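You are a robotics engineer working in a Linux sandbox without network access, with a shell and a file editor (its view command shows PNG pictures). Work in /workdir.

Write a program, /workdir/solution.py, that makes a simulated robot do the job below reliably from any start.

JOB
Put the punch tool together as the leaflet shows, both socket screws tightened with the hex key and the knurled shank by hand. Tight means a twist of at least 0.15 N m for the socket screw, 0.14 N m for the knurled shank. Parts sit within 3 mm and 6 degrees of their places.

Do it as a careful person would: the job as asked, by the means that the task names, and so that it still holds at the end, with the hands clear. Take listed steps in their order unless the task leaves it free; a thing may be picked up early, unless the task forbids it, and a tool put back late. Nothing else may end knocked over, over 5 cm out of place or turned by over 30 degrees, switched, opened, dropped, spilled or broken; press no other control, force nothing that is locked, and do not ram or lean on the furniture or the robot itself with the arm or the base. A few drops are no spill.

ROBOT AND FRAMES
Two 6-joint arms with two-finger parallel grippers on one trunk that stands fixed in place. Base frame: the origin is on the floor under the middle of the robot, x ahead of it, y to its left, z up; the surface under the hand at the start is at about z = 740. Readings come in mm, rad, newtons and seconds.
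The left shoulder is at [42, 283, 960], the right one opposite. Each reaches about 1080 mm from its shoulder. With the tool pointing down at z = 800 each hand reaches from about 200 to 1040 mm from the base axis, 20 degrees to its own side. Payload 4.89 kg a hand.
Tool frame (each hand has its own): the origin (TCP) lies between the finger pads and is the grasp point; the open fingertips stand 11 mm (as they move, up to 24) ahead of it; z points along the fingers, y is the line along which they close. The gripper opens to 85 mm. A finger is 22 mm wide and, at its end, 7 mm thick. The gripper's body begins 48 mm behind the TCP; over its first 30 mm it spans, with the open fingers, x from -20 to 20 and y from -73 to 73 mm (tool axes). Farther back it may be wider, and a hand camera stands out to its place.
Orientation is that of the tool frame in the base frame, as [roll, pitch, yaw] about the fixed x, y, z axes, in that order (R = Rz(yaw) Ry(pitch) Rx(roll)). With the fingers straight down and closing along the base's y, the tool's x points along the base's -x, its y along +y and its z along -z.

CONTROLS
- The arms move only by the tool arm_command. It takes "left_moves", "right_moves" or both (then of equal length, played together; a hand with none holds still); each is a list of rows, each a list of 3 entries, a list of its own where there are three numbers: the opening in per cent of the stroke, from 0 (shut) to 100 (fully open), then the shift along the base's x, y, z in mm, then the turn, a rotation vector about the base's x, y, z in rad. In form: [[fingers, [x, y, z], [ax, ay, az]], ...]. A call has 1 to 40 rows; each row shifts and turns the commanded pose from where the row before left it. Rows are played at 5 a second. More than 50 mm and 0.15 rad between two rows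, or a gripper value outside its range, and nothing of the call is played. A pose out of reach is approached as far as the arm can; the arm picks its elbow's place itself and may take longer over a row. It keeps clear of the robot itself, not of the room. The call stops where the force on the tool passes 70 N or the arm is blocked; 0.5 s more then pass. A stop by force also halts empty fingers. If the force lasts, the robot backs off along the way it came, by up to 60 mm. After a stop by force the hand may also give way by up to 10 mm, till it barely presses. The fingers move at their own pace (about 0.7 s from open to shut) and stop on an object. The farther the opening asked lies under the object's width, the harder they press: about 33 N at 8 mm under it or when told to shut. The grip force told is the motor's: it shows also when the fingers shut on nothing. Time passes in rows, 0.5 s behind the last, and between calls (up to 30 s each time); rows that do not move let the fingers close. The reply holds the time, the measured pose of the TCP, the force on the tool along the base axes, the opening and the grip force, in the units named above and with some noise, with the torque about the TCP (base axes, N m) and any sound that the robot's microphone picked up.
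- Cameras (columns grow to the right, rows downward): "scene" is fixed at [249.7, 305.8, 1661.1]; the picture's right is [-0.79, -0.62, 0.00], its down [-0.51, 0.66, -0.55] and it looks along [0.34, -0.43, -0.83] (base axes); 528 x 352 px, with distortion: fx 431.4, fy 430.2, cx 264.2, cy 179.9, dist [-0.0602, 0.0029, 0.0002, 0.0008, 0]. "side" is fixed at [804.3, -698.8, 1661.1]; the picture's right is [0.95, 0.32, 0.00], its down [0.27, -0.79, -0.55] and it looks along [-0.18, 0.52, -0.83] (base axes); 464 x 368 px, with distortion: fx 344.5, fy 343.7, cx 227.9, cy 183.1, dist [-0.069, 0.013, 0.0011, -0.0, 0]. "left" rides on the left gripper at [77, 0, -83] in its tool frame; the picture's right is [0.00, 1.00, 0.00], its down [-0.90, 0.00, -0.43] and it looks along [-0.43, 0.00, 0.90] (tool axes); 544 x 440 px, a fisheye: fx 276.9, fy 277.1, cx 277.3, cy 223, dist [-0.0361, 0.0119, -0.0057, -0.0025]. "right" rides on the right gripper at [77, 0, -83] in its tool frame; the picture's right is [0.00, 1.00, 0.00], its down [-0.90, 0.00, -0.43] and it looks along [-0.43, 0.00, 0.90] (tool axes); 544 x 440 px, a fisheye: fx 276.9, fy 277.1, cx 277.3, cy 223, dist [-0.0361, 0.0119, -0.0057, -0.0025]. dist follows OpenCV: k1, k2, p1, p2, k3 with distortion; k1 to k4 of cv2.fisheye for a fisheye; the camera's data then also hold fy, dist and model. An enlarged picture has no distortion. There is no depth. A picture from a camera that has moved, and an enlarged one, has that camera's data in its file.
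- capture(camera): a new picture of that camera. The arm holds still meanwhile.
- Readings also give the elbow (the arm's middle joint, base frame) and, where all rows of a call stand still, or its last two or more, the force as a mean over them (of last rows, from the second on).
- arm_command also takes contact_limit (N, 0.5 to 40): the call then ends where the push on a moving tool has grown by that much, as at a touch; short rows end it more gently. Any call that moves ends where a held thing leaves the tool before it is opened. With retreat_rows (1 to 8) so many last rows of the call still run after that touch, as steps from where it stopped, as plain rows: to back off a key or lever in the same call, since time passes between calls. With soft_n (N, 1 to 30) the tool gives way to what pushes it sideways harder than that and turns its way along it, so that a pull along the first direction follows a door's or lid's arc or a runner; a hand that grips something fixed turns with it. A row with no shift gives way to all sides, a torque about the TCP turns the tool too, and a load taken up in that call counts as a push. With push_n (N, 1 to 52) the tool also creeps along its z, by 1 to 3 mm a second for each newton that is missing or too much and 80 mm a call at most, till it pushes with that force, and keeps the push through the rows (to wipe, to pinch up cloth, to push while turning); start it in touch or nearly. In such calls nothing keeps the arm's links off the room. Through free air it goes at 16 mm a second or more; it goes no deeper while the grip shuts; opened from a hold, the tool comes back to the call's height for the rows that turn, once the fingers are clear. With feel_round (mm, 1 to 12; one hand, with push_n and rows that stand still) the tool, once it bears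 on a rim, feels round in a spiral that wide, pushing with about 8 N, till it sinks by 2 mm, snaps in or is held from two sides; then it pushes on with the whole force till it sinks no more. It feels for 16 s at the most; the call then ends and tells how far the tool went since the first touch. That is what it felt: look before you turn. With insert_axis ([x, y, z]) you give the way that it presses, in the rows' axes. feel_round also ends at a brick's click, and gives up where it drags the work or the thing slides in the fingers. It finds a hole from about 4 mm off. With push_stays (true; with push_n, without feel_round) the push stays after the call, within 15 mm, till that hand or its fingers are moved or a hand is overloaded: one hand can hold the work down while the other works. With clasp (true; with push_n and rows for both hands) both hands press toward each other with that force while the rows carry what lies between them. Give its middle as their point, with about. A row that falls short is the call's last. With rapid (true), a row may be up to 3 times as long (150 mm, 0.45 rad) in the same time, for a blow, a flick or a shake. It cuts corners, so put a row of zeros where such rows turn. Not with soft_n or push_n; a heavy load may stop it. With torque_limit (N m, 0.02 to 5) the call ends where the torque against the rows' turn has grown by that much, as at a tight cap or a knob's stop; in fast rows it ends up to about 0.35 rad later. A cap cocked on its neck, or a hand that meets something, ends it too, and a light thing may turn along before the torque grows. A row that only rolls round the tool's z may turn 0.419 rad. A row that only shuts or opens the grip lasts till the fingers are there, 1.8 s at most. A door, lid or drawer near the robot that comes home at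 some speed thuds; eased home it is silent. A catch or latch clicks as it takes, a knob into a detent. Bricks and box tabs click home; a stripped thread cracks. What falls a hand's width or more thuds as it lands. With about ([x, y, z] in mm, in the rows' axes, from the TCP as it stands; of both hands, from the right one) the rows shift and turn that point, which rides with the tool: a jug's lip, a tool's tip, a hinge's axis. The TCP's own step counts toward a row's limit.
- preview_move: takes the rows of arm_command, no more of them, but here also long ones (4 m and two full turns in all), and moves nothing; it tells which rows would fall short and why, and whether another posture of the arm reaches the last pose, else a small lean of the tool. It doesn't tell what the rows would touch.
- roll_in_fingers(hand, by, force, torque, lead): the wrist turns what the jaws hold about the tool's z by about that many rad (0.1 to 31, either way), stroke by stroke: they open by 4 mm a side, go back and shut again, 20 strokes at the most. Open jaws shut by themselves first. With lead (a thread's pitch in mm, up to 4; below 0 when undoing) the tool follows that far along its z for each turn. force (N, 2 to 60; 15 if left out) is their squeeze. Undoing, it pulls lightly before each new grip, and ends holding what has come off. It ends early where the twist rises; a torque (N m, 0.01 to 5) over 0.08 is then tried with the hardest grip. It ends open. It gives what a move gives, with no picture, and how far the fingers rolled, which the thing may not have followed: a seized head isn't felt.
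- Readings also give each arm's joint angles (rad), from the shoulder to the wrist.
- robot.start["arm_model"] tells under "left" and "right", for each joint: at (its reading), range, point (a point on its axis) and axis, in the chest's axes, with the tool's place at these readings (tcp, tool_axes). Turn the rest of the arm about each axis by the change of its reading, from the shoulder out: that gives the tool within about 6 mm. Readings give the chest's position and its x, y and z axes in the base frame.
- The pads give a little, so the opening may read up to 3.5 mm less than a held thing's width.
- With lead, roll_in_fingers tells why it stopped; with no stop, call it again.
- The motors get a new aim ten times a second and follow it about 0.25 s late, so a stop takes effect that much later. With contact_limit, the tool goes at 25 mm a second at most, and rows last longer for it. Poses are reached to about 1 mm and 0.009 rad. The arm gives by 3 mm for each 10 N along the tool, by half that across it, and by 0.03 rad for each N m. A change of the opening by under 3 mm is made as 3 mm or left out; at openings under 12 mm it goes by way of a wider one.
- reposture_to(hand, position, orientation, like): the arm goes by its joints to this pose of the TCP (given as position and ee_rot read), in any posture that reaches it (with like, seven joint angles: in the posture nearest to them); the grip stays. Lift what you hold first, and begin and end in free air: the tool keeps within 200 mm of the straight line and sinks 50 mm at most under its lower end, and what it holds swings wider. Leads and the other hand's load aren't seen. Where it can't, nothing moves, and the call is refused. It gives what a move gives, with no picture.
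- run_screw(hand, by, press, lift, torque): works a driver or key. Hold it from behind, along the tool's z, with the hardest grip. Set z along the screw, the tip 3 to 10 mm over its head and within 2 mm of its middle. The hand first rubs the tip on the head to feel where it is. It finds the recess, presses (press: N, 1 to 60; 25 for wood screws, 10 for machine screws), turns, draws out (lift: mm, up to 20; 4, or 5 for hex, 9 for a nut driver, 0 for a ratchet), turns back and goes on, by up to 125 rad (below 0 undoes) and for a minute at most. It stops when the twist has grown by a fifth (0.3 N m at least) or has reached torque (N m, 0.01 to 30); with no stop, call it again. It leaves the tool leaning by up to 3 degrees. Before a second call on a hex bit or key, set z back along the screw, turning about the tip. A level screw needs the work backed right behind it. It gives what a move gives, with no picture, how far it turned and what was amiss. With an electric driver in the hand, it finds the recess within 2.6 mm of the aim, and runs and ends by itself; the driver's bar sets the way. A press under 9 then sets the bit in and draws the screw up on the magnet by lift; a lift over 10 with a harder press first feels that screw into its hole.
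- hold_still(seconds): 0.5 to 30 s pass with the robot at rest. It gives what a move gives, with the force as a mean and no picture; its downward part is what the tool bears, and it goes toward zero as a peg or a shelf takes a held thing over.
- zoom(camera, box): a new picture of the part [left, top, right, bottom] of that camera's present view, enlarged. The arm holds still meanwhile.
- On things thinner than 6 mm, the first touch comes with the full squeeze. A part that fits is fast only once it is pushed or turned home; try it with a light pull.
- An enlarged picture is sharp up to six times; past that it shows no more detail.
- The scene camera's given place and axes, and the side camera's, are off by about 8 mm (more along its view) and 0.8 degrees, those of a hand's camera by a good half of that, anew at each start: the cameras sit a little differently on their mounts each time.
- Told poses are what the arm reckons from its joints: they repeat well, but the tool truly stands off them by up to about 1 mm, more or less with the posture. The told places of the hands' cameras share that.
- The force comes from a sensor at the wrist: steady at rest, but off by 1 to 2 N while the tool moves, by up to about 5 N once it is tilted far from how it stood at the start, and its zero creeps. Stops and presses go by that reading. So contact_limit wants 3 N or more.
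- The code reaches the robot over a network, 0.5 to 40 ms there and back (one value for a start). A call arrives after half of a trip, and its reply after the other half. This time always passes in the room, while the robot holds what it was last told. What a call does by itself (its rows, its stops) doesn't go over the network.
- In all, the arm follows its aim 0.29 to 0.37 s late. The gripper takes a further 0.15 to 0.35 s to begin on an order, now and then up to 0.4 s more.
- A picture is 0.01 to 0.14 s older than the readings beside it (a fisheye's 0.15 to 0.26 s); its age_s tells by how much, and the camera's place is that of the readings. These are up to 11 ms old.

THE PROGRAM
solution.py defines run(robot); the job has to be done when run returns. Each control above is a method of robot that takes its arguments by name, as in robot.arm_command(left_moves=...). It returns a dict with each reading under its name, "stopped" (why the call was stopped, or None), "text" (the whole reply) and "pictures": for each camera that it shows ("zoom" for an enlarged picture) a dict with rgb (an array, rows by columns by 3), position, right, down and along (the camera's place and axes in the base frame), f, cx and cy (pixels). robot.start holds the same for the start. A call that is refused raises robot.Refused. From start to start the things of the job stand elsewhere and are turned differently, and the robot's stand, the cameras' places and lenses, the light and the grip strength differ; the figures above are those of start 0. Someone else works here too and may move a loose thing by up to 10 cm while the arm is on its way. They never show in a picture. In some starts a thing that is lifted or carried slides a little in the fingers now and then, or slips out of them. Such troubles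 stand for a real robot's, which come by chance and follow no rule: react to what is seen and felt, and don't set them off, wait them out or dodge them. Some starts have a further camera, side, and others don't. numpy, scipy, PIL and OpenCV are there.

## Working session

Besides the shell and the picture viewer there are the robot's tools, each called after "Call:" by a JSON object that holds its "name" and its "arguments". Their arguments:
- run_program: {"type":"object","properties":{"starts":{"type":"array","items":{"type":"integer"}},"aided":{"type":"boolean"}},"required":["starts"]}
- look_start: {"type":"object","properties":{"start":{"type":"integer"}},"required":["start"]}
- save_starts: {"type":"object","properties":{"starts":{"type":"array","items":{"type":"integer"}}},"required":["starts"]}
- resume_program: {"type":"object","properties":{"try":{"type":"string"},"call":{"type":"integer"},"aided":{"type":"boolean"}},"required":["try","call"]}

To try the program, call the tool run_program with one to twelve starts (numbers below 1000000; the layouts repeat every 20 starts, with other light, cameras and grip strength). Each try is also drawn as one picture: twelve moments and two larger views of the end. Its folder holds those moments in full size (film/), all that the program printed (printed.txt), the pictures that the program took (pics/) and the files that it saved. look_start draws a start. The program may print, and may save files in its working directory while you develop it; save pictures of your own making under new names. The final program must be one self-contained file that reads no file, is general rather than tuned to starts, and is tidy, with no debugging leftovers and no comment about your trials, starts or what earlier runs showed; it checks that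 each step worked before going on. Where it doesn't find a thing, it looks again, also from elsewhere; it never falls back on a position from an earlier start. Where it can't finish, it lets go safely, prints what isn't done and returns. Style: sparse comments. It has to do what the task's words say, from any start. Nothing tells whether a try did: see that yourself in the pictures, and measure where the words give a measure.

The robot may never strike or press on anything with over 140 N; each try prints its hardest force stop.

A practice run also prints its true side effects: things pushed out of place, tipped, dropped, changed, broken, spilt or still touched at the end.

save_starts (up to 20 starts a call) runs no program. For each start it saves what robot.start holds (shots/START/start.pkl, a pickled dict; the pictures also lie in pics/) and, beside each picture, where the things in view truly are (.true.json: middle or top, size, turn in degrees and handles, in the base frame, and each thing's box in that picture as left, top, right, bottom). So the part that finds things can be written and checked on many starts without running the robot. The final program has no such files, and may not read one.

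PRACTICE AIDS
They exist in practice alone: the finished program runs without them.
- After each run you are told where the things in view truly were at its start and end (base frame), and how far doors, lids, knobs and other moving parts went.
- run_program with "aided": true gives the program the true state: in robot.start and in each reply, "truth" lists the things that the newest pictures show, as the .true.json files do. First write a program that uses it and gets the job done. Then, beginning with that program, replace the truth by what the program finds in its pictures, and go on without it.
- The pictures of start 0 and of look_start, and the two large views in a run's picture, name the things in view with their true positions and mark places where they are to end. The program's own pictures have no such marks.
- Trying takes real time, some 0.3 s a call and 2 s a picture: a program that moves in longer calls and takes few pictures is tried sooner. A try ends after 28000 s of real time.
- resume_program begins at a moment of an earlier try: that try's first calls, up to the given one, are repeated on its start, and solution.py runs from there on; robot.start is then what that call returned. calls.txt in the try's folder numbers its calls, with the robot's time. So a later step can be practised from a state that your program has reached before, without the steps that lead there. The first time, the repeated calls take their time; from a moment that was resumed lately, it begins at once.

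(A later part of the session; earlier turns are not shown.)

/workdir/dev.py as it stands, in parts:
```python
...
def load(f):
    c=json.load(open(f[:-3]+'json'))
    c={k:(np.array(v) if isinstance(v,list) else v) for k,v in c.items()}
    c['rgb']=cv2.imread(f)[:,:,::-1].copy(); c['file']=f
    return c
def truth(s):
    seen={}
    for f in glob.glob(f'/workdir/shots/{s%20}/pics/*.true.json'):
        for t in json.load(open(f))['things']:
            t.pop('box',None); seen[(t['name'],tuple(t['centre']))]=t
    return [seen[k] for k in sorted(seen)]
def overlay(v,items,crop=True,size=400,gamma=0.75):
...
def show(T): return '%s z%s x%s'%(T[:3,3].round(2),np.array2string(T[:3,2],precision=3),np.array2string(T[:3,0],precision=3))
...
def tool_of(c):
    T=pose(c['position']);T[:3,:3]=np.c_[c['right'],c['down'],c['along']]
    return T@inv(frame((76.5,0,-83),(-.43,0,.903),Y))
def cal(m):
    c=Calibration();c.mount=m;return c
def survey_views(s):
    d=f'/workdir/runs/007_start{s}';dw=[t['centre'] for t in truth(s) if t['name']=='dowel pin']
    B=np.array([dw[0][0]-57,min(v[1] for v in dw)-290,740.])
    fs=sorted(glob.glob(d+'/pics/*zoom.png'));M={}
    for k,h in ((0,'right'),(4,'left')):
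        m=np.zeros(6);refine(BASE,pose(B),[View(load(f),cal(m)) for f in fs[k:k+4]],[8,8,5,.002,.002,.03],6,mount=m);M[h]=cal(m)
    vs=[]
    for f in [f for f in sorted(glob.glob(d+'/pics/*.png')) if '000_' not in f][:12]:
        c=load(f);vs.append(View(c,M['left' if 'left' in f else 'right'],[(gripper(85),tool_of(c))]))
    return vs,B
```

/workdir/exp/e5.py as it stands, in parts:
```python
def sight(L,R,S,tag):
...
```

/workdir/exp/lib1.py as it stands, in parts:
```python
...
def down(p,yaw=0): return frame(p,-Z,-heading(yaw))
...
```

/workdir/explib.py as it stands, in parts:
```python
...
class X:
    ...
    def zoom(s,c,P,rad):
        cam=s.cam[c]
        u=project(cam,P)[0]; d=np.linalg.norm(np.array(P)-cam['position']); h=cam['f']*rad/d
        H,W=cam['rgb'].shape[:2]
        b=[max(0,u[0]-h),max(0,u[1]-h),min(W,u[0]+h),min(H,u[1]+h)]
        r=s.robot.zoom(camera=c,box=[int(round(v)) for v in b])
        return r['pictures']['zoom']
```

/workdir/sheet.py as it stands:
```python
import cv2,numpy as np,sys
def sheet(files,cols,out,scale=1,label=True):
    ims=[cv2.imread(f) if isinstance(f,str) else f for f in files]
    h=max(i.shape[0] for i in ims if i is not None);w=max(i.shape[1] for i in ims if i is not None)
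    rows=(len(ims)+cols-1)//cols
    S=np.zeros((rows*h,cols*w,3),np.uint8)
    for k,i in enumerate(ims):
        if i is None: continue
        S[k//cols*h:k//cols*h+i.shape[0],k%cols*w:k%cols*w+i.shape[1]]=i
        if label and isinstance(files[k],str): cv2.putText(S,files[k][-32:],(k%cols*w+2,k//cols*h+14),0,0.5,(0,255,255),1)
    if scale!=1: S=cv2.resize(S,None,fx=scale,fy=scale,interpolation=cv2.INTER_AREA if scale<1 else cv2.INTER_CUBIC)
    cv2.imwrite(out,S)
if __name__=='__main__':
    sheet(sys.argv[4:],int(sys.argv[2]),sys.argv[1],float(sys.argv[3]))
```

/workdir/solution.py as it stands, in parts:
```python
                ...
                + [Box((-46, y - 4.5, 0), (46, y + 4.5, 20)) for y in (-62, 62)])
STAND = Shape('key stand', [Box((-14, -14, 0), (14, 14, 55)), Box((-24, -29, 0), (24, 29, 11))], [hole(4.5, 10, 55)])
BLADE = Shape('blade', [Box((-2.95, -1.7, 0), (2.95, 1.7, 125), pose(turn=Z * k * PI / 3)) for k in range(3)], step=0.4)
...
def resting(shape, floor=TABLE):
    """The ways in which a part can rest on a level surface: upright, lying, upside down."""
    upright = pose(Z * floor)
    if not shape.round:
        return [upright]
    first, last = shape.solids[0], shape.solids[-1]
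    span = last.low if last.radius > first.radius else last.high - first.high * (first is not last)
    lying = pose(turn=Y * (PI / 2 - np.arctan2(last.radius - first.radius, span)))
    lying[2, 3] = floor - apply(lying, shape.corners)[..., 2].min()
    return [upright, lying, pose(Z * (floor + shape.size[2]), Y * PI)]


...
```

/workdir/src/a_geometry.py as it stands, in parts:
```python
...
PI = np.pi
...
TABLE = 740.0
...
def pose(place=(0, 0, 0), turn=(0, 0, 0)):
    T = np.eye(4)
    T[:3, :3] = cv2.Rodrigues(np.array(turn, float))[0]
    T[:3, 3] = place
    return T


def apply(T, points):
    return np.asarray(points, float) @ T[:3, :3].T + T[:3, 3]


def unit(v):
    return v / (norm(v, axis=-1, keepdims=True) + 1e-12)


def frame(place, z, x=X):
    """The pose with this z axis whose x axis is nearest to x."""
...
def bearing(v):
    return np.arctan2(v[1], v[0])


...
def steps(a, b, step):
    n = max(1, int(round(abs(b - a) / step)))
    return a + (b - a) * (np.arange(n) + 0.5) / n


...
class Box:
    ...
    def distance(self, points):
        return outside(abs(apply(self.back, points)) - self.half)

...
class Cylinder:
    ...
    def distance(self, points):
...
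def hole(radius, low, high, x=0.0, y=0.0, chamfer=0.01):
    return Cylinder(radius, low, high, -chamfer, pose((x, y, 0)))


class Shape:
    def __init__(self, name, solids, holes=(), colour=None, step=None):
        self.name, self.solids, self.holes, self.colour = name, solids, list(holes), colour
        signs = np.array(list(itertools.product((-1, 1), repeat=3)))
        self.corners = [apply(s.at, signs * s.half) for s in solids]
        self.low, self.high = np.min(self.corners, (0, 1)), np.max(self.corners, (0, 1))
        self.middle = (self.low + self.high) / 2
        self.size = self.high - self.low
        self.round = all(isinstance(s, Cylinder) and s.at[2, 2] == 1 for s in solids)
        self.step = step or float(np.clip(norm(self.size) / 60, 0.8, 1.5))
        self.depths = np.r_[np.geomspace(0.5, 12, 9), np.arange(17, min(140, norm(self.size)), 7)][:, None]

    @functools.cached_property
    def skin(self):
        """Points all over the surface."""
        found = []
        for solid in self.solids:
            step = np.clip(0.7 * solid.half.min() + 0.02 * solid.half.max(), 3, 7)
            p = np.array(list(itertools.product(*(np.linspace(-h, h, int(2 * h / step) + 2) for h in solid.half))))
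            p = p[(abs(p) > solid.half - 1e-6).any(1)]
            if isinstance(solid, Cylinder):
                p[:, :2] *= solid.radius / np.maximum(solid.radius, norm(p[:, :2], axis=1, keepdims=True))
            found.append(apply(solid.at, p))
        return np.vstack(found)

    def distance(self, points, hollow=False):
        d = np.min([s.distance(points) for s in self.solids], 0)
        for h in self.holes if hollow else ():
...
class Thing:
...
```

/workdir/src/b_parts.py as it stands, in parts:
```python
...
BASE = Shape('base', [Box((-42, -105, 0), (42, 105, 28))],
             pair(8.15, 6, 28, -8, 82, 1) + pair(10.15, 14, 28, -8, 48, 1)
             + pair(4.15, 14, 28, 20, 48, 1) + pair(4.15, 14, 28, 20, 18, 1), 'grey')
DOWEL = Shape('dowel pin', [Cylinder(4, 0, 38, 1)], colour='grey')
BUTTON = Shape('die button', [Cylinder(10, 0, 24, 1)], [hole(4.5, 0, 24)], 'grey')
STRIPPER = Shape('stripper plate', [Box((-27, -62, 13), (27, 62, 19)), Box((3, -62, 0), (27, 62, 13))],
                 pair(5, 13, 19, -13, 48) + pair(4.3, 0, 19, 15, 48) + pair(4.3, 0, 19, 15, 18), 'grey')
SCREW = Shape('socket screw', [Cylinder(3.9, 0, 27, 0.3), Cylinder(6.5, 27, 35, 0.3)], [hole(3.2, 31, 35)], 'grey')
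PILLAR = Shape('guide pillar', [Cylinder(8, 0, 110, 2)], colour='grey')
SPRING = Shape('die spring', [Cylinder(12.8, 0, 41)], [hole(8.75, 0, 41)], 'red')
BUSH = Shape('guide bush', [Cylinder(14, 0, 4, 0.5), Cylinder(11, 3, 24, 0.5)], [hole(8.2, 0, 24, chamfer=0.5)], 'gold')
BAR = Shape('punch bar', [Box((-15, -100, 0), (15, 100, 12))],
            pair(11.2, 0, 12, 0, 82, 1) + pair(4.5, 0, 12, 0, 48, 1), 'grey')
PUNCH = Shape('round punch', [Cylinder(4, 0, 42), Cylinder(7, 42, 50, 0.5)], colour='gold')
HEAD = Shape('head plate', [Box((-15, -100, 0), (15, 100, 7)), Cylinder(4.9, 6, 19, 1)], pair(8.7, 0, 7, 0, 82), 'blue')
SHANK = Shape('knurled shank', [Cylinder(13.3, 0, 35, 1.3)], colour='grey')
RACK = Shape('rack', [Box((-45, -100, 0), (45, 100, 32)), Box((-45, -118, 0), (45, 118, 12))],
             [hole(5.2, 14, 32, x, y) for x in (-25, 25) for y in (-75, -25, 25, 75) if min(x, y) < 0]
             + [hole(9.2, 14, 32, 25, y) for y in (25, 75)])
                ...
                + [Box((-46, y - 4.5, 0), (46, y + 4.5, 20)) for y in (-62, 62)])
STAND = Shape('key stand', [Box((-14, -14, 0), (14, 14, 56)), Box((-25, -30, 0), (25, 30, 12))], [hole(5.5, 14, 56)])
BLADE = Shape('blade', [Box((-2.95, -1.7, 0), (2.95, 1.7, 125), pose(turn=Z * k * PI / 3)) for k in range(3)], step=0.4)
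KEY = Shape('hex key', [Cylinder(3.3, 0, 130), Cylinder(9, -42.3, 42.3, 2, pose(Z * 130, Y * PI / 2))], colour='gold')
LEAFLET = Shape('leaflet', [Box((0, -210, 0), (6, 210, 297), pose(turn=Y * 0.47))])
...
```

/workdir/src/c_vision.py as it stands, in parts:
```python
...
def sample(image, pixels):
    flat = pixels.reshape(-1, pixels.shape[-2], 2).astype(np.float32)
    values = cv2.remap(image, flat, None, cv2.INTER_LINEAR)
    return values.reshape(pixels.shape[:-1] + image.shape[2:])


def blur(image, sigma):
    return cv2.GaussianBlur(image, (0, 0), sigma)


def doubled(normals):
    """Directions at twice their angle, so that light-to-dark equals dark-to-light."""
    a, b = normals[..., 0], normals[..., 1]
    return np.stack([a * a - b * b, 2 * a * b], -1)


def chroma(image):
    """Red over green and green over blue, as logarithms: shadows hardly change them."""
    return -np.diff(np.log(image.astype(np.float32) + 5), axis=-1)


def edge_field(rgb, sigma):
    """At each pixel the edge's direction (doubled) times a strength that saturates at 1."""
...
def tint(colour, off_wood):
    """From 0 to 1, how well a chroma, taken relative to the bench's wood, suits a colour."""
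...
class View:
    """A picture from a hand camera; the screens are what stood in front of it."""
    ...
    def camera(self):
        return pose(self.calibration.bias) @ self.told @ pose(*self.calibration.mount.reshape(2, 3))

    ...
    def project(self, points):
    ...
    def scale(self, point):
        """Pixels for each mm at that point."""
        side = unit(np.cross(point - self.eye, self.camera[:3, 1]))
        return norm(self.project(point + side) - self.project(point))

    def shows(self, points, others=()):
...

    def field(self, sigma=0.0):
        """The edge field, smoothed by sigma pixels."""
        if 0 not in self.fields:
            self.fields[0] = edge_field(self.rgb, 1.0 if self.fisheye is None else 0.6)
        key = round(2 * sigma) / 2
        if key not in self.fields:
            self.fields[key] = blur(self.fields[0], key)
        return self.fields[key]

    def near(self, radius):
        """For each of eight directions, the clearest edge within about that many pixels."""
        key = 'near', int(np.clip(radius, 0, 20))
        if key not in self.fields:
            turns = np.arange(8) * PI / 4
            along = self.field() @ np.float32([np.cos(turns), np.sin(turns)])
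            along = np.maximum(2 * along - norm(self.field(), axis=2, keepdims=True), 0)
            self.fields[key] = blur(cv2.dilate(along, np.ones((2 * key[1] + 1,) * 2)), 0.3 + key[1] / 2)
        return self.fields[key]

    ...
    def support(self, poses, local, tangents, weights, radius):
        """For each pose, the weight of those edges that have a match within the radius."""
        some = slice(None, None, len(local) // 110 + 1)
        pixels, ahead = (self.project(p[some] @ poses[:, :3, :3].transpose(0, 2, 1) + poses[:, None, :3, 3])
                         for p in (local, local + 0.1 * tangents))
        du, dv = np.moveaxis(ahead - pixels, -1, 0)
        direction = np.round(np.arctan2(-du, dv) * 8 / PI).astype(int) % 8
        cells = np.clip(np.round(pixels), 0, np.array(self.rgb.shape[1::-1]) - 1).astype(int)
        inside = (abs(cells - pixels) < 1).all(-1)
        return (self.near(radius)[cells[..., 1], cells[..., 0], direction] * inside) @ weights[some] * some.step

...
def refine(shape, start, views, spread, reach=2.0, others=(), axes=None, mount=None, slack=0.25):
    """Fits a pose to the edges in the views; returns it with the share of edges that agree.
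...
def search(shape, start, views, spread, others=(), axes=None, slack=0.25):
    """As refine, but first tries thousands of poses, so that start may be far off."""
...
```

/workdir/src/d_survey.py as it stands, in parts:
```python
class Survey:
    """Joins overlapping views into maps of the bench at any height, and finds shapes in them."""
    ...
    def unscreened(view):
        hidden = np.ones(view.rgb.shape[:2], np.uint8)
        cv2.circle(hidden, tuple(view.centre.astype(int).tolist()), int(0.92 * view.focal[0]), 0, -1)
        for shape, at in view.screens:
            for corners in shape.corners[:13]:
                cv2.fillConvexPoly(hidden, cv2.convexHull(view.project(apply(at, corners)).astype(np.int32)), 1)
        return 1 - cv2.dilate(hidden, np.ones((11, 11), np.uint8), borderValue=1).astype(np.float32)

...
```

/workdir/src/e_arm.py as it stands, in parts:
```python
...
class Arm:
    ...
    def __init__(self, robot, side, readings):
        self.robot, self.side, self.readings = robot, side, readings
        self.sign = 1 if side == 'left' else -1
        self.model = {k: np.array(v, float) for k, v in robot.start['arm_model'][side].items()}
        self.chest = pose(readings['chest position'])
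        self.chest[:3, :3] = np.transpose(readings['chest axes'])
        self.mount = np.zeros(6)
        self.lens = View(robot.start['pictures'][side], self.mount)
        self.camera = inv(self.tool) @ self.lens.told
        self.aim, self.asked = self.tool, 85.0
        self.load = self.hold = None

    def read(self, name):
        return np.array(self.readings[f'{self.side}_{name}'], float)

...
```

View /tmp/a.png

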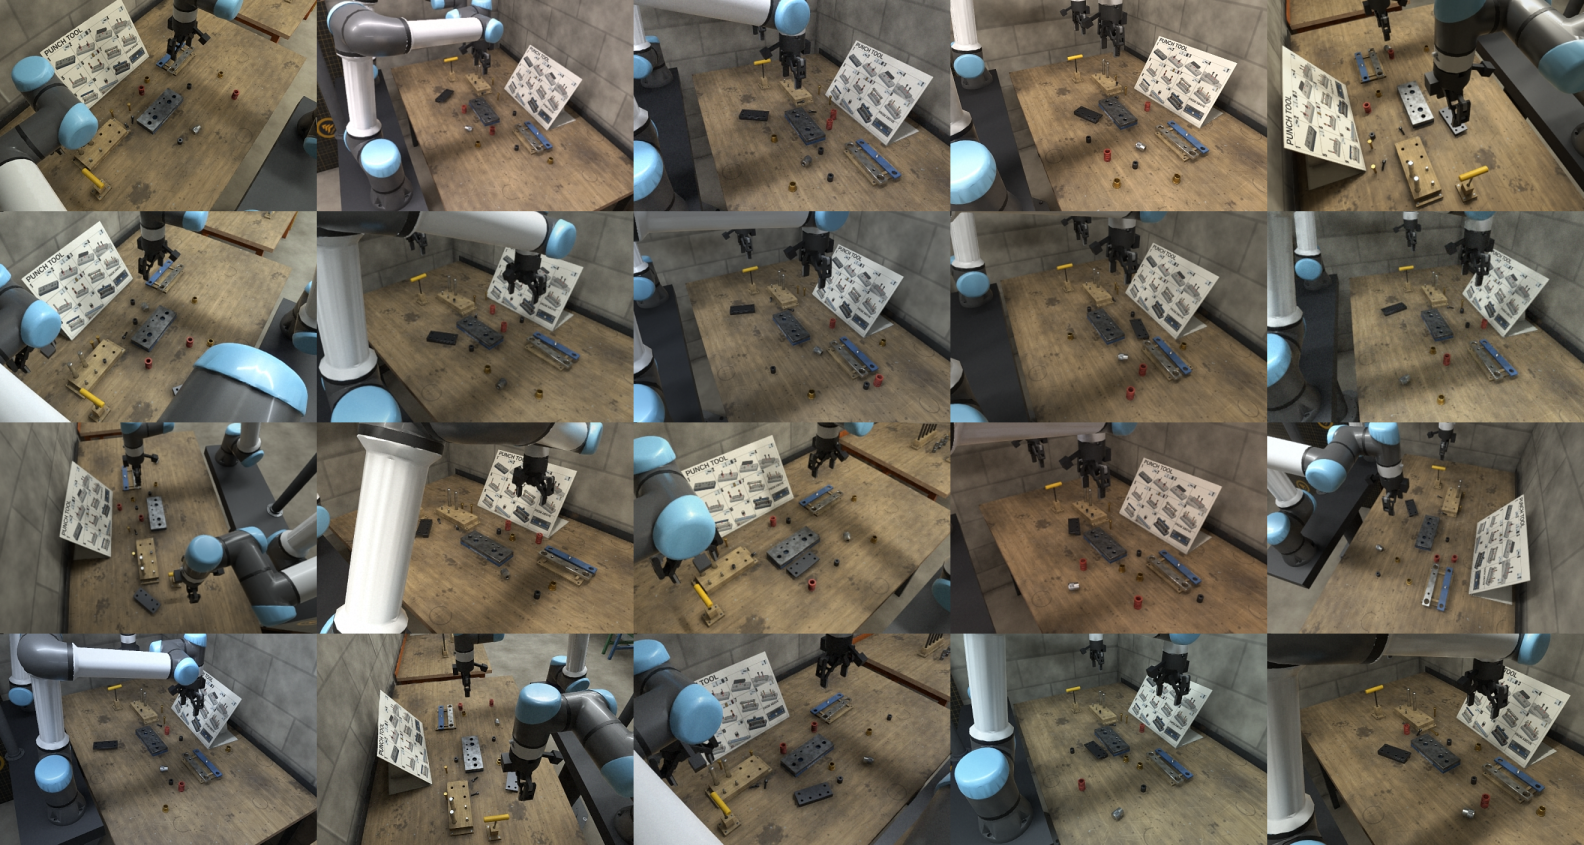

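```bash
cd /workdir && python3 - <<'E'
import re
p='src/b_parts.py';s=open(p).read()
s=s.replace("[Box((-14, -14, 0), (14, 14, 55)), Box((-24, -29, 0), (24, 29, 11))], [hole(4.5, 10, 55)])","[Box((-14, -14, 0), (14, 14, 56)), Box((-25, -30, 0), (25, 30, 12))], [hole(5.5, 14, 56)])")
open(p,'w').write(s)
from dev import *
S=pickle.load(open('shots/0/start.pkl','rb'));print({k:np.array(v,float).round(2).tolist() for k,v in S['arm_model']['left'].items()})
for s in (20,22,27,33,39):
    vs,B=survey_views(s);out=[]
    for v in vs:
        c=chroma(blur(v.rgb,1))[Survey.unscreened(v)>0];w=c.sum(1);out.append(np.median(c[w>np.percentile(w,80)-.2],0))
    out=np.array(out);print(s,out[::2].mean(0),out[::2].std(0),out[1::2].mean(0),out[1::2].std(0))
sheet([v.rgb[:,:,::-1] for v in vs],4,'/tmp/a.png',0.7,False)
E
```

```text
{'at': [0.13, 0.3, 0.0, 1.56, 1.85, 1.57, 0.13], 'range': [[-2.97, 2.97], [-1.66, 1.95], [0.0, 0.0], [0.03, 2.86], [-1.15, 4.76], [-2.97, 2.97], [-3.05, 3.05]], 'point': [[60.0, 420.0, 0.0], [41.9, 283.2, 0.0], [41.9, 283.2, 0.0], [182.8, 396.6, 406.3], [556.0, 347.1, 296.8], [539.3, 221.2, 296.8], [638.4, 208.1, 196.7]], 'axis': [[0.0, 0.0, -1.0], [0.13, 0.99, 0.0], [0.0, 0.0, 0.0], [0.13, 0.99, 0.0], [-0.13, -0.99, 0.0], [0.99, -0.13, -0.0], [0.0, 0.0, 1.0]], 'slides': [0.0, 0.0, 0.0, 0.0, 0.0, 0.0, 0.0], 'tcp': [638.3, 208.1, 54.7], 'tool_axes': [[-1.0, 0.0, 0.0], [0.0, 1.0, 0.0], [-0.0, 0.0, -1.0]]}
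20 [0.14 0.26] [0. 0.] [0.13 0.23] [0. 0.]
22 [0.15 0.3 ] [0. 0.] [0.16 0.29] [0. 0.]
27 [0.12 0.24] [0.   0.01] [0.12 0.22] [0. 0.]
33 [0.12 0.25] [0.   0.01] [0.17 0.26] [0. 0.]
39 [0.17 0.29] [0.   0.01] [0.12 0.23] [0. 0.]
```

View /tmp/a.png

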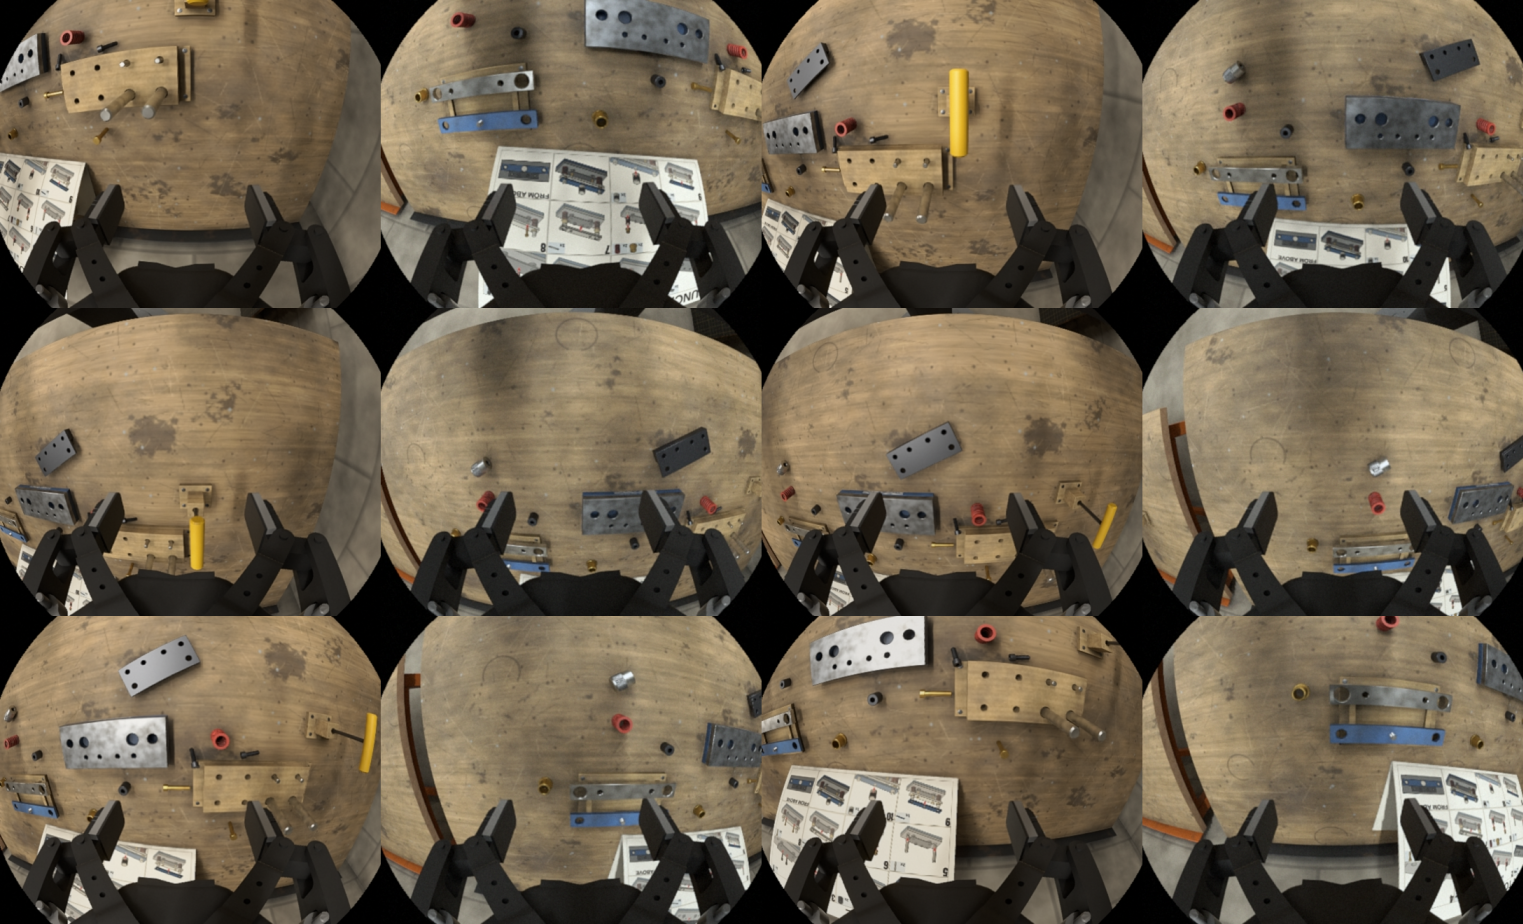

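```bash
cd /workdir && python3 - <<'E'
p='src/a_geometry.py';s=open(p).read()
s=s.replace('''    @functools.cached_property
    def skin(self):
        """Points all over the surface."""
''','''    @functools.cached_property
    def skin(self):
        return np.vstack(self.skins)

    @functools.cached_property
    def skins(self):
        """Points all over the surface of each solid."""
''').replace('''            found.append(apply(solid.at, p))
        return np.vstack(found)''','''            found.append(apply(solid.at, p))
        return found''')
s=s.replace('''        self.corners = [apply(s.at, signs * s.half) for s in solids]
        self.low, self.high = np.min(self.corners, (0, 1)), np.max(self.corners, (0, 1))''','''        corners = [apply(s.at, signs * s.half) for s in solids]
        self.low, self.high = np.min(corners, (0, 1)), np.max(corners, (0, 1))''')
open(p,'w').write(s)
p='src/c_vision.py';s=open(p).read()
s=s.replace('''    def field(self, sigma=0.0):''','''    def uncovered(self, things=()):
        """For a whole view: 1 where it shows neither the gripper nor any of the things."""
        free = np.zeros(self.rgb.shape[:2], np.float32)
        cv2.circle(free, tuple(self.centre.astype(int).tolist()), int(0.9 * self.focal[0]), 1, -1)
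        for group, rim in ((self.screens, 11), (things, 3)):
            for shape, at in group:
                for skin in shape.skins:
                    points = apply(at, skin)
                    points = points[unit(points - self.eye) @ self.camera[:3, 2] > 0.5]
                    if len(points):
                        hull = cv2.convexHull(np.round(self.project(points)).astype(np.int32))
                        cv2.polylines(cv2.fillConvexPoly(free, hull, 0), [hull], True, 0, rim)
        return free

    def field(self, sigma=0.0):''')
s=s.replace('''            self.fields[key] = blur(cv2.dilate(along, np.ones((2 * key[1] + 1,) * 2)), 0.3 + key[1] / 2)
''','''            widened = cv2.dilate((255 * along).astype(np.uint8), np.ones((2 * key[1] + 1,) * 2))
            self.fields[key] = blur(widened, 0.3 + key[1] / 2)
''').replace("* inside) @ weights[some] * some.step","* inside) @ weights[some] * some.step / 255")
open(p,'w').write(s)
E
cat > src/d_survey.py <<'E'


def wood_in(views):
    """The chroma of the bench, which fills most of these whole views."""
    values = np.vstack([chroma(blur(v.rgb, 1))[v.uncovered() > 0][::7] for v in views])
    warmth = values.sum(1)
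    return np.median(values[warmth > np.percentile(warmth, 80) - 0.2], 0)


class Survey:
    """Joins whole views into maps of level planes, without the known things, and finds shapes in them."""

    def __init__(self, views, low, high, cell, known=()):
        self.views, self.cell, self.maps = views, cell, {}
        self.grid = np.moveaxis(np.mgrid[low[0]:high[0]:cell, low[1]:high[1]:cell], 0, -1)
        self.cells = self.grid.shape[:2]
        self.free = [v.uncovered(known) for v in views]

    def flatten(self, view, free, height):
        """The cells that the view covers, its weighted layers there, and last the weight."""
        eye = view.eye
        low, high = ((eye[:2] + side * 1.2 * (eye[2] - height) - self.grid[0, 0]) / self.cell for side in (-1, 1))
        part = tuple(slice(int(np.clip(a, 0, n - 9)), int(np.clip(b, 9, n))) for a, b, n in zip(low, high, self.cells))
        spots = self.grid[part]
        pixels = view.project(np.dstack([spots, np.full(spots.shape[:2], height)]))
        slant = norm(spots - eye[:2], axis=2) / (eye[2] - height)
        weight = np.float32(np.maximum(2 * blur(sample(free, pixels), 2) - 1, 0) / (0.3 + slant ** 2) ** 2)
        rgb = sample(blur(view.rgb, self.cell / 3.5), pixels)
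        layers = np.dstack([edge_field(rgb, 0.5), chroma(rgb) - view.calibration.wood, np.ones_like(weight)])
        return part, layers * weight[..., None]

    def at(self, height):
        """On a level plane: the edge field, the chroma relative to wood, and how well it is seen."""
        height = 2 * round(height / 2)
        if height not in self.maps:
            total = np.zeros(self.cells + (5,), np.float32)
            for view, free in zip(self.views, self.free):
                part, layers = self.flatten(view, free, height)
                total[part] += layers
            self.maps = {height: np.split(total / (total[..., 4:] + 0.01), [2, 4], -1)}
        return self.maps[height]

    def top(self):
        """The outline of the bench's top."""
        _, colour, seen = self.at(TABLE)
        wood = (tint('wood', colour) * seen[..., 0] > 0.7).astype(np.uint8)
        wood = cv2.morphologyEx(wood, cv2.MORPH_OPEN, np.ones((int(30 / self.cell) | 1,) * 2))
        _, labels, sizes, _ = cv2.connectedComponentsWithStats(wood)
        return cv2.convexHull(self.grid[labels == 1 + sizes[1:, cv2.CC_STAT_AREA].argmax()].astype(np.float32))

    def template(self, shape, rest, half):
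        """The shape from straight above: its edges, its body against its surround, and their height."""
        back = inv(rest)
        points, tangents, weights = shape.outline(apply(back, Z * 1e5))
        points, tangents = apply(rest, points), unit((tangents @ rest[:3, :3].T)[:, :2])
        spots = (np.moveaxis(np.indices((2 * half + 1,) * 2), 0, -1) - half) * self.cell
        top = points[:, 2].max()
        body = np.min([shape.distance(apply(back, np.dstack([spots, np.full(spots.shape[:2], z)])), hollow=True)
                       for z in top - np.arange(0.5, 20, 2)], 0) < 0
        ring = (cv2.dilate(body.astype(np.uint8), np.ones((int(13 / self.cell) | 1,) * 2)) > 0) & ~body
        lying = shape.round and abs(rest[2, 2]) < 0.7
        weights = weights * (lying | (points[:, 2] > top - 14))
        height = apply(rest, shape.middle)[2] if lying else weights @ points[:, 2] / weights.sum()
        contrast = np.float32(body / body.sum() - 0.7 * ring / ring.sum())
        return points[:, :2], tangents, weights / weights.sum(), contrast, height

    def find(self, shape, rest, count=1, span=2 * PI, within=None):
        """The likeliest (score, pose) of a shape that rests so, anywhere within an outline."""
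        rest = pose(-apply(rest, shape.middle) * (X + Y)) @ rest
        reach = norm(apply(rest, shape.skin)[:, :2], axis=1).max()
        half = int(reach / self.cell) + 6
        points, tangents, weights, body, height = self.template(shape, rest, half)
        field, colour, _ = self.at(height)
        layers = np.dstack([blur(field, 0.8), tint(shape.colour, colour) if shape.colour else 0 * field[..., 0]])
        layers = cv2.copyMakeBorder(layers, *[half] * 4, cv2.BORDER_CONSTANT)
        best, best_yaw = np.full(self.cells, -1.0), np.zeros(self.cells)
        standing = shape.round and abs(rest[2, 2]) > 0.99
        for yaw in [0] if standing else steps(-span / 2, span / 2, 2.5 * self.cell / reach):
            R = pose(turn=Z * yaw)[:2, :2]
            kernel = np.zeros(body.shape + (3,), np.float32)
            i, j = np.round(points @ R.T / self.cell + half).astype(int).T
            np.add.at(kernel[..., :2], (i, j), doubled(tangents @ R.T) * [1, -1] * weights[:, None])
            kernel[..., 2] = cv2.warpAffine(body, cv2.getRotationMatrix2D((half, half), np.degrees(yaw), 1), body.shape)
            score = cv2.matchTemplate(layers, kernel, cv2.TM_CCORR)
            best_yaw[score > best] = yaw
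            best = np.maximum(best, score)
        if within is not None:
            outline = ((within - self.grid[0, 0]) / self.cell)[..., ::-1].astype(np.int32)
            best *= cv2.fillConvexPoly(np.zeros(self.cells), outline, 1)
        found = []
        for _ in range(count):
            cell = np.unravel_index(best.argmax(), self.cells)
            found.append((best[cell], pose((*self.grid[cell], 0), Z * best_yaw[cell]) @ rest))
            cv2.circle(best, (int(cell[1]), int(cell[0])), int(max(0.7 * reach, 12) / self.cell), -1, -1)
        return found


def resting(shape, floor=TABLE):
    """The ways in which a part can rest on a level surface: upright, lying, upside down."""
    upright = pose(Z * floor)
    if not shape.round:
        return [upright]
    first, last = shape.solids[0], shape.solids[-1]
    span = last.low if last.radius > first.radius else last.high - first.high * (first is not last)
    lying = pose(turn=Y * (PI / 2 - np.arctan2(last.radius - first.radius, span)))
    lying[2, 3] = floor - apply(lying, shape.skin)[:, 2].min()
    return [upright, lying, pose(Z * (floor + shape.size[2]), Y * PI)]
E
python3 - <<'E'
s=open('/workdir/dev.py').read()
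s=s.replace("    return vs,B","    for c in M.values(): c.wood=wood_in([v for v in vs if v.calibration is c])\n    return vs,T0")
s=s.replace("m=np.zeros(6);refine(BASE,pose(B),[View(load(f),cal(m)) for f in fs[k:k+4]],[8,8,5,.002,.002,.03],6,mount=m);M[h]=cal(m)","m=np.zeros(6);T,_=refine(BASE,pose(B),[View(load(f),cal(m)) for f in fs[k:k+4]],[8,8,5,.002,.002,.03],6,mount=m);M[h]=cal(m);M[h].bias=B-T[:3,3];T0=pose(B)")
open('/workdir/dev.py','w').write(s)
E
cat > t6.py <<'E'
from dev import *
LO,HI=(200,-720),(1100,720)
FOOT=Shape('foot',[Box((0,-210,0),(30,210,1))],colour='grey')
for s in (20,22,25,26,27,28,31,33,35,36,37,39):
    vs,B=survey_views(s);b=B[:3,3];t=time.time()
    S=Survey(vs,LO,HI,3);top=S.top();o=[f'{s} top {top.min(0)[0]} {top.max(0)[0]}']
    for sh,rest,span in ((BASE,TABLE,1),(RACK,TABLE,1),(FOOT,TABLE,.8),(KEY,TABLE+14,PI),(STAND,TABLE,1),(BAR,760,PI),(HEAD,760,PI),(STRIPPER,TABLE,2*PI)):
        f=S.find(sh,pose(Z*rest),2,span,top);o.append('%s %.2f/%.2f %d,%d'%(sh.name[:5],f[0][0],f[1][0],*(f[0][1][:2,3]-b[:2])))
    print(' | '.join(o),round(time.time()-t,1))
E
python3 t6.py
```

```text
20 top [ 227. -720.] [1010.  549.] | base 1.04/0.59 0,0 | rack 0.44/0.30 81,264 | foot 1.03/0.67 246,-8 | hex k 1.17/0.62 -42,390 | key s 0.40/0.36 141,-354 | punch 1.27/0.66 93,-279 | head  1.14/0.64 153,-282 | strip 1.11/0.72 237,327 6.7
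22 top [ 218. -720.] [1019.  552.] | base 1.01/0.57 0,0 | rack 0.45/0.28 81,264 | foot 1.02/0.66 228,-24 | hex k 1.23/0.63 -42,390 | key s 0.37/0.31 138,-354 | punch 1.16/0.67 90,-282 | head  1.27/0.67 144,-282 | strip 1.12/0.71 -165,150 7.5
25 top [ 209. -720.] [1010.  549.] | base 1.01/0.60 2,0 | rack 0.43/0.28 83,264 | foot 1.03/0.68 248,14 | hex k 1.23/0.56 -43,390 | key s 0.36/0.32 -157,-9 | punch 1.16/0.66 92,-282 | head  1.13/0.67 155,-282 | strip 1.21/0.71 -256,156 7.6
26 top [ 227. -720.] [1016.  549.] | base 0.94/0.61 0,-3 | rack 0.40/0.27 84,264 | foot 0.81/0.60 249,-2 | hex k 1.22/0.59 -39,390 | key s 0.37/0.32 153,78 | punch 0.82/0.68 102,-285 | head  0.42/0.40 153,-279 | strip 1.11/0.73 -141,75 7.4
27 top [ 224. -720.] [1007.  327.] | base 0.98/0.59 0,2 | rack 0.28/0.26 123,-274 | foot 0.97/0.66 252,-1 | hex k 0.61/0.54 -168,-577 | key s 0.37/0.34 141,-364 | punch 1.17/0.65 102,-283 | head  1.16/0.65 153,-280 | strip 0.87/0.73 -153,236 7.1
28 top [ 200. -720.] [1013.  699.] | base 1.00/0.56 2,0 | rack 0.42/0.29 83,264 | foot 0.99/0.63 233,-5 | hex k 1.23/0.79 -43,390 | key s 0.35/0.33 -175,-666 | punch 1.13/0.67 89,-282 | head  1.20/0.65 140,-282 | strip 1.17/0.67 125,-90 7.2
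31 top [ 224. -720.] [1013.  648.] | base 1.02/0.57 0,-1 | rack 0.40/0.27 81,263 | foot 1.00/0.65 246,68 | hex k 1.25/0.70 -39,389 | key s 0.35/0.30 141,-364 | punch 1.11/0.65 108,-280 | head  1.14/0.67 153,-283 | strip 1.15/0.75 -84,293 7.7
33 top [ 281. -720.] [1013.  699.] | base 1.01/0.62 1,0 | rack 0.41/0.28 82,264 | foot 0.96/0.62 232,-22 | hex k 1.32/0.86 -41,390 | key s 0.37/0.34 -38,390 | punch 1.16/0.67 91,-282 | head  1.20/0.65 148,-282 | strip 1.21/0.69 -41,192 7.5
35 top [ 215. -720.] [1013.  549.] | base 1.02/0.58 2,-3 | rack 0.42/0.28 83,264 | foot 1.02/0.67 245,21 | hex k 1.20/0.57 -43,390 | key s 0.33/0.29 146,-354 | punch 1.16/0.66 89,-282 | head  1.09/0.65 155,-282 | strip 1.25/0.72 -226,69 6.8
36 top [ 218. -720.] [1019.  648.] | base 1.06/0.62 0,-1 | rack 0.38/0.28 84,263 | foot 1.04/0.67 228,-63 | hex k 1.21/0.77 -39,392 | key s 0.35/0.30 132,-367 | punch 1.11/0.69 90,-283 | head  1.20/0.63 144,-283 | strip 1.15/0.76 -165,170 7.4
37 top [ 206. -720.] [1016.  597.] | base 1.03/0.61 2,-2 | rack 0.45/0.27 83,265 | foot 1.03/0.66 224,103 | hex k 1.28/0.58 -43,391 | key s 0.35/0.32 146,-359 | punch 1.21/0.66 98,-281 | head  1.11/0.68 152,-281 | strip 1.13/0.68 -142,109 7.6
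39 top [ 215. -720.] [827. 585.] | base 1.14/0.56 0,-1 | rack 0.24/0.16 3,2 | foot 0.63/0.54 15,83 | hex k 0.41/0.37 -198,-592 | key s 0.39/0.39 -3,185 | punch 0.70/0.64 30,-34 | head  0.25/0.25 27,-4 | strip 1.16/0.69 -129,92 7.6
```

```bash
cd /workdir && python3 - <<'E'
p='src/c_vision.py';s=open(p).read()
s=s.replace('''                    points = apply(at, skin)
                    points = points[unit(points - self.eye) @ self.camera[:3, 2] > 0.5]
''','''                    sight = apply(inv(self.camera) @ at, skin)
                    points = apply(at, skin[sight[:, 2] > np.maximum(25, 0.5 * norm(sight, axis=1))])
''')
open(p,'w').write(s)
E
sed -i 's/for s in (20.*/for s in (26,27,39,20):/' t6.py; cat >> t6.py <<'E'
    f,c,w=S.at(TABLE);im=(255*np.dstack([tint('wood',c)*w[...,0],norm(f,axis=2),tint('grey',c)])).astype(np.uint8)
    cv2.polylines(im,[((top-S.grid[0,0])/3)[...,::-1].astype(np.int32)],True,(0,255,255));out=globals().setdefault('out',[]);out.append(im[::-1,::-1])
sheet(out,2,'/tmp/a.png',1.3)
E
python3 t6.py
```

```text
26 top [ 227. -720.] [1019.  549.] | base 0.97/0.58 0,0 | rack 0.41/0.29 81,264 | foot 0.99/0.64 249,-2 | hex k 1.22/0.59 -39,390 | key s 0.36/0.31 141,-354 | punch 1.11/0.64 99,-282 | head  1.14/0.67 153,-282 | strip 1.12/0.71 -141,75 7.5
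27 top [ 227. -720.] [1013.  648.] | base 1.03/0.63 0,-1 | rack 0.41/0.28 81,263 | foot 1.00/0.68 252,4 | hex k 1.30/0.68 -42,389 | key s 0.37/0.30 141,-364 | punch 1.17/0.66 102,-283 | head  1.16/0.65 153,-280 | strip 1.21/0.71 -150,239 7.3
39 top [ 227. -720.] [1022.  651.] | base 1.03/0.66 0,-1 | rack 0.39/0.27 81,263 | foot 1.04/0.68 234,-56 | hex k 1.25/0.73 -39,389 | key s 0.35/0.32 141,-364 | punch 1.15/0.67 90,-280 | head  1.13/0.67 153,-280 | strip 1.12/0.71 -129,89 7.0
20 top [ 227. -720.] [1010.  549.] | base 1.04/0.59 0,0 | rack 0.44/0.30 81,264 | foot 1.03/0.67 246,-8 | hex k 1.17/0.62 -42,390 | key s 0.40/0.36 141,-354 | punch 1.27/0.66 93,-279 | head  1.14/0.64 153,-282 | strip 1.11/0.72 237,327 6.9
```

View /tmp/a.png

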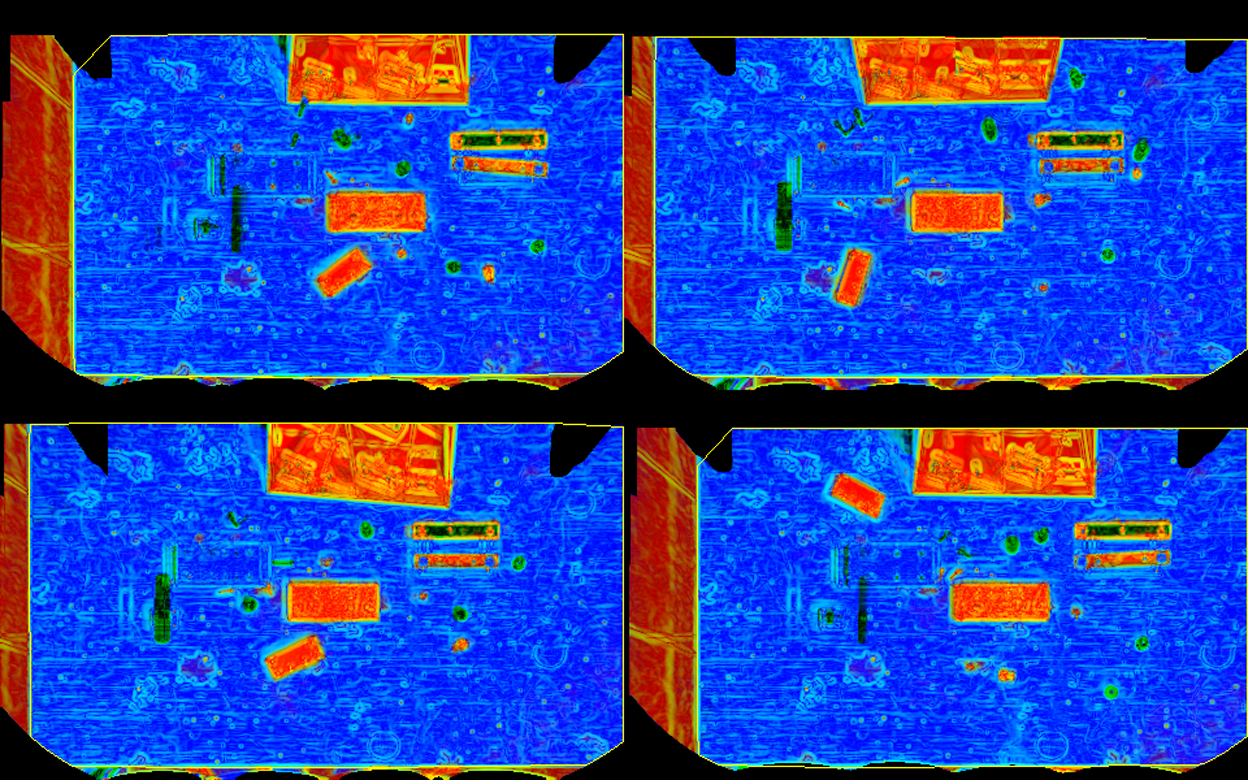

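```bash
cd /workdir && cat > t7.py <<'E'
from dev import *
LO,HI=(200,-840),(1100,720)
FOOT=Shape('foot',[Box((0,-210,0),(30,210,1))],colour='grey');LEAFLET.colour='grey'
def best_views(views,thing,others,count=4):
    some=thing.skin[::len(thing.shape.skin)//12+1]
    worth=[v.shows(some,others).mean()*v.scale(thing.middle) for v in views]
    return [views[i] for i in np.argsort(worth)[::-1][:count] if worth[i]>0]
def colour_of(thing,views,others):
    shape,at=thing;tot=[]
    pts=apply(at,np.vstack([s.mean(0)+.7*(s-s.mean(0)) for s in shape.skins]));pts=pts[::len(pts)//60+1]
    for v in views:
        p=pts[v.shows(pts,others)]
        if len(p): tot+=list(tint(shape.colour,chroma(sample(v.rgb,v.project(p)))-v.calibration.wood))
    return np.sum(tot)/(len(tot)+5)
for s in map(int,sys.argv[1:]):
    vs,B=survey_views(s);b=B[:3,3];t=time.time()
    S=Survey(vs,LO,HI,3);top=S.top();known=[Thing(BASE,B)]
    for sh,rest,span in ((RACK,TABLE,1),(FOOT,TABLE,.8),(KEY,TABLE+14,PI),(BAR,760,PI),(HEAD,760,PI),(STRIPPER,TABLE,2*PI)):
        T=S.find(sh,pose(Z*rest),1,span,top)[0][1];sh=LEAFLET if sh is FOOT else sh
        T,sc=refine(sh,T,best_views(vs,Thing(sh,T),known),[3,3,.3,.002,.002,.04],4,known,slack=.6);known.append(Thing(sh,T));print(sh.name,(T[:3,3]-b).round(1),round(bearing(T[:3,0]),3),round(sc,2),round(time.time()-t,1),end='; ')
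    print()
    tr=truth(s)
    def flag(th):
        d=[norm(np.array(x['centre'])-th.middle) for x in tr if x['name']==th.shape.name];return '*' if d and min(d)<7 else ''
    for sh in (PILLAR,DOWEL,SCREW):
        o=[]
        for h in RACK.holes:
            if 0<h.radius-sh.solids[0].radius<2:
                th=Thing(sh,known[1].at@h.at@pose(-Z*h.half[2]));bv=best_views(vs,th,known)
                th.at,sc=refine(sh,th.at,bv,[.7,.7,.3,.03,.03,.01],2,known,slack=.6);o.append('%.2f,%.2f%s'%(sc,colour_of(th,bv,known),flag(th)))
                if flag(th) and sh is PILLAR: known.append(th)
        print(' rack',sh.name,*o,round(time.time()-t,1))
    S=Survey(vs,LO,HI,1.5,[k for k in known if k.shape.colour])
    for sh in (SPRING,BUSH,PUNCH,BUTTON,SHANK,SCREW):
        o=[]
        for r in resting(sh)[:2]:
            for f,T in S.find(sh,r,3,2*PI,top):
                th=Thing(sh,T);bv=best_views(vs,th,known)
                th.at,sc=refine(sh,T,bv,[2,2,1,.02,.02,.15],2.5,known,slack=.6);o.append('%.2f,%.2f,%.2f%s'%(f,sc,colour_of(th,bv,known),flag(th)))
            o.append('|')
        print(' ',sh.name[-6:],*o,round(time.time()-t,1))
E
python3 t7.py 20 22 39 | sed 's/0\./\./g'
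```

```text
rack [ 81.6 263.6   .1] -.004 .53 2.4; leaflet [245.6  -7.4   .6] -.019 .76 4.5; hex key [-4.3 39.5  14.3] -.01 .54 5.8; punch bar [  92.7 -279.8   2.1] .049 .61 7.7; head plate [ 154.  -281.9   2.4] -.002 .65 9.4; stripper plate [236.9 327.9   . ] -.467 .43 11.7; 
 rack guide pillar .50,.01* .46,.00* 12.2
 rack dowel pin .20,.00 .26,.00 .47,.16* .46,.11* .16,.00 .23,.00 13.0
 rack socket screw .19,.00 .20,.00 .32,.12 .30,.13 .19,.00 .23,.00 13.9
  spring 1.58,.68,.92* 1.37,.72,.96* .56,.20,.70 | 1.08,.34,.78 .75,.23,.61 .57,.21,.45 | 18.9
  e bush 1.12,.65,.81* .93,.60,.91* .69,.47,.00 | .95,.34,.69* .85,.40,.76* .55,.20,.30 | 23.9
   punch 1.23,.65,.84* 1.17,.61,.85* 1.02,.29,.59 | .51,.29,.00 .48,.22,.61 .45,.21,.73 | 29.5
  button 1.43,.73,.73* 1.37,.63,.77* .95,.40,.74 | 1.16,.35,.64 1.00,.32,.57 .97,.34,.59* | 33.6
   shank .90,.28,.82 .82,.28,.49 .76,.29,.59 | 1.10,.46,.80 .65,.24,.51 .61,.27,.38 | 38.7
   screw .89,.28,.85 .85,.28,.90 .85,.10,.56 | 1.01,.54,.74 .84,.29,.69 .80,.28,.75 | 42.9
rack [ 82.1 263.7   .1] -.001 .55 2.4; leaflet [228.8 -22.6   .7] .055 .68 4.5; hex key [-4.2 391.   14.3] -.006 .54 5.7; punch bar [  89.9 -281.    2.1] -.001 .57 7.5; head plate [ 145.2 -282.4   2.3] .044 .59 9.1; stripper plate [-166.2  151.6   -.1] -2.109 .65 11.2; 
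 rack guide pillar .47,.02* .44,.02* 11.8
 rack dowel pin .20,.00 .26,.00 .48,.21* .48,.14* .17,.00 .15,.00 12.6
 rack socket screw .19,.00 .18,.00 .35,.13 .33,.13 .16,.00 .23,.00 13.5
  spring 1.39,.65,.96* 1.29,.64,.97* .76,.22,.82 | 1.11,.32,.79 .95,.30,.73 .51,.19,.53 | 18.4
  e bush 1.01,.59,.84* .86,.58,.78* .66,.32,.00 | .94,.39,.69* .78,.31,.55* .63,.35,.08 | 23.4
   punch 1.17,.59,.88* .90,.51,.86* .66,.26,.49 | .62,.20,.37 .59,.29,.00 .48,.30,.17 | 29.3
  button 1.52,.57,.66* 1.42,.65,.76* .94,.37,.90 | 1.06,.33,.48* .97,.35,.87 .94,.34,.52* | 33.5
   shank .89,.28,.35 .83,.24,.87 .78,.14,.60 | .92,.38,.82 .71,.24,.79 .65,.28,.39 | 38.8
   screw 1.08,.30,.67 .81,.07,.53 .81,.25,.86 | .99,.56,.67 .85,.18,.64 .79,.18,.67 | 43.3
rack [ 82.3 264.2   .2] -.003 .56 2.7; leaflet [234.4 -58.2   .8] -.085 .73 4.8; hex key [-39.7 391.1  14.4] .001 .6 6.0; punch bar [  89.8 -281.3   2. ] -.004 .57 8.0; head plate [ 154.3 -281.6   2.3] -.002 .6 9.7; stripper plate [-128.3   9.    -.1] .443 .48 12.0; 
 rack guide pillar .49,.01* .42,.02* 12.6
 rack dowel pin .19,.00 .18,.00 .48,.14* .45,.21* .16,.00 .16,.01 13.5
 rack socket screw .23,.00 .21,.00 .27,.12 .33,.16 .20,.00 .20,.00 14.5
  spring 1.33,.74,.95* 1.25,.66,.97* .45,.27,.00 | .95,.23,.77 .90,.20,.76 .57,.18,.04 | 2.2
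  e bush 1.11,.57,.85* 1.01,.57,.90* .84,.17,.06 | 1.11,.15,.37 .95,.35,.76* .93,.15,.67 | 25.6
   punch 1.21,.59,.88* 1.03,.14,.14 .98,.26,.56 | .86,.45,.60* .77,.15,.63 .76,.34,.67 | 31.4
  button 1.38,.65,.77* 1.37,.68,.74* 1.05,.39,.91 | 1.13,.23,.79 1.11,.34,.87 .90,.31,.60* | 36.0
   shank .94,.27,.87 .85,.19,.75 .72,.29,.43 | .93,.44,.80 .76,.20,.83 .67,.17,.81 | 41.3
   screw .93,.27,.83 .88,.13,.25 .83,.12,.23 | 1.13,.25,.48 1.03,.18,.69 .93,.56,.59* | 45.9
```

```bash
cd /workdir && cat > t8.py <<'E'
from dev import *
out=[]
for run in ('009_start23','010_start23','010_start63'):
    S=pickle.load(open(f'runs/{run}/state.pkl','rb'));C=cal(S['right'][0])
    vs=[View(load(f),C) for f in sorted(glob.glob(f'runs/{run}/pics/*zoom.png')) if norm(tool_of(load(f))[:2,3]-(578,-339))<30]
    print(run,[v.rgb.shape for v in vs])
    if not vs: continue
    T,s=search(SHANK,frame((585.71,-354.71,753.7),(-.44,.898,0)),vs,[2,2,1,.01,.01,.1]);print(show(T),s)
    out+=[v.rgb[100:444,100:444,::-1] for v in vs]+[overlay(v,[(SHANK,T)],size=344) for v in vs]
sheet(out,4,'/tmp/a.png')
E
python3 t8.py
```

```text
009_start23 []
010_start23 [(544, 544, 3), (544, 544, 3)]
[ 583.62 -352.28  753.11] z[-0.407  0.913  0.008] x[0.913 0.407 0.003] 0.3583815856760795
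010_start63 [(544, 544, 3), (544, 544, 3)]
[ 582.4  -350.73  754.7 ] z[-0.411  0.912 -0.003] x[ 0.912  0.411 -0.001] 0.41860529218723347
```

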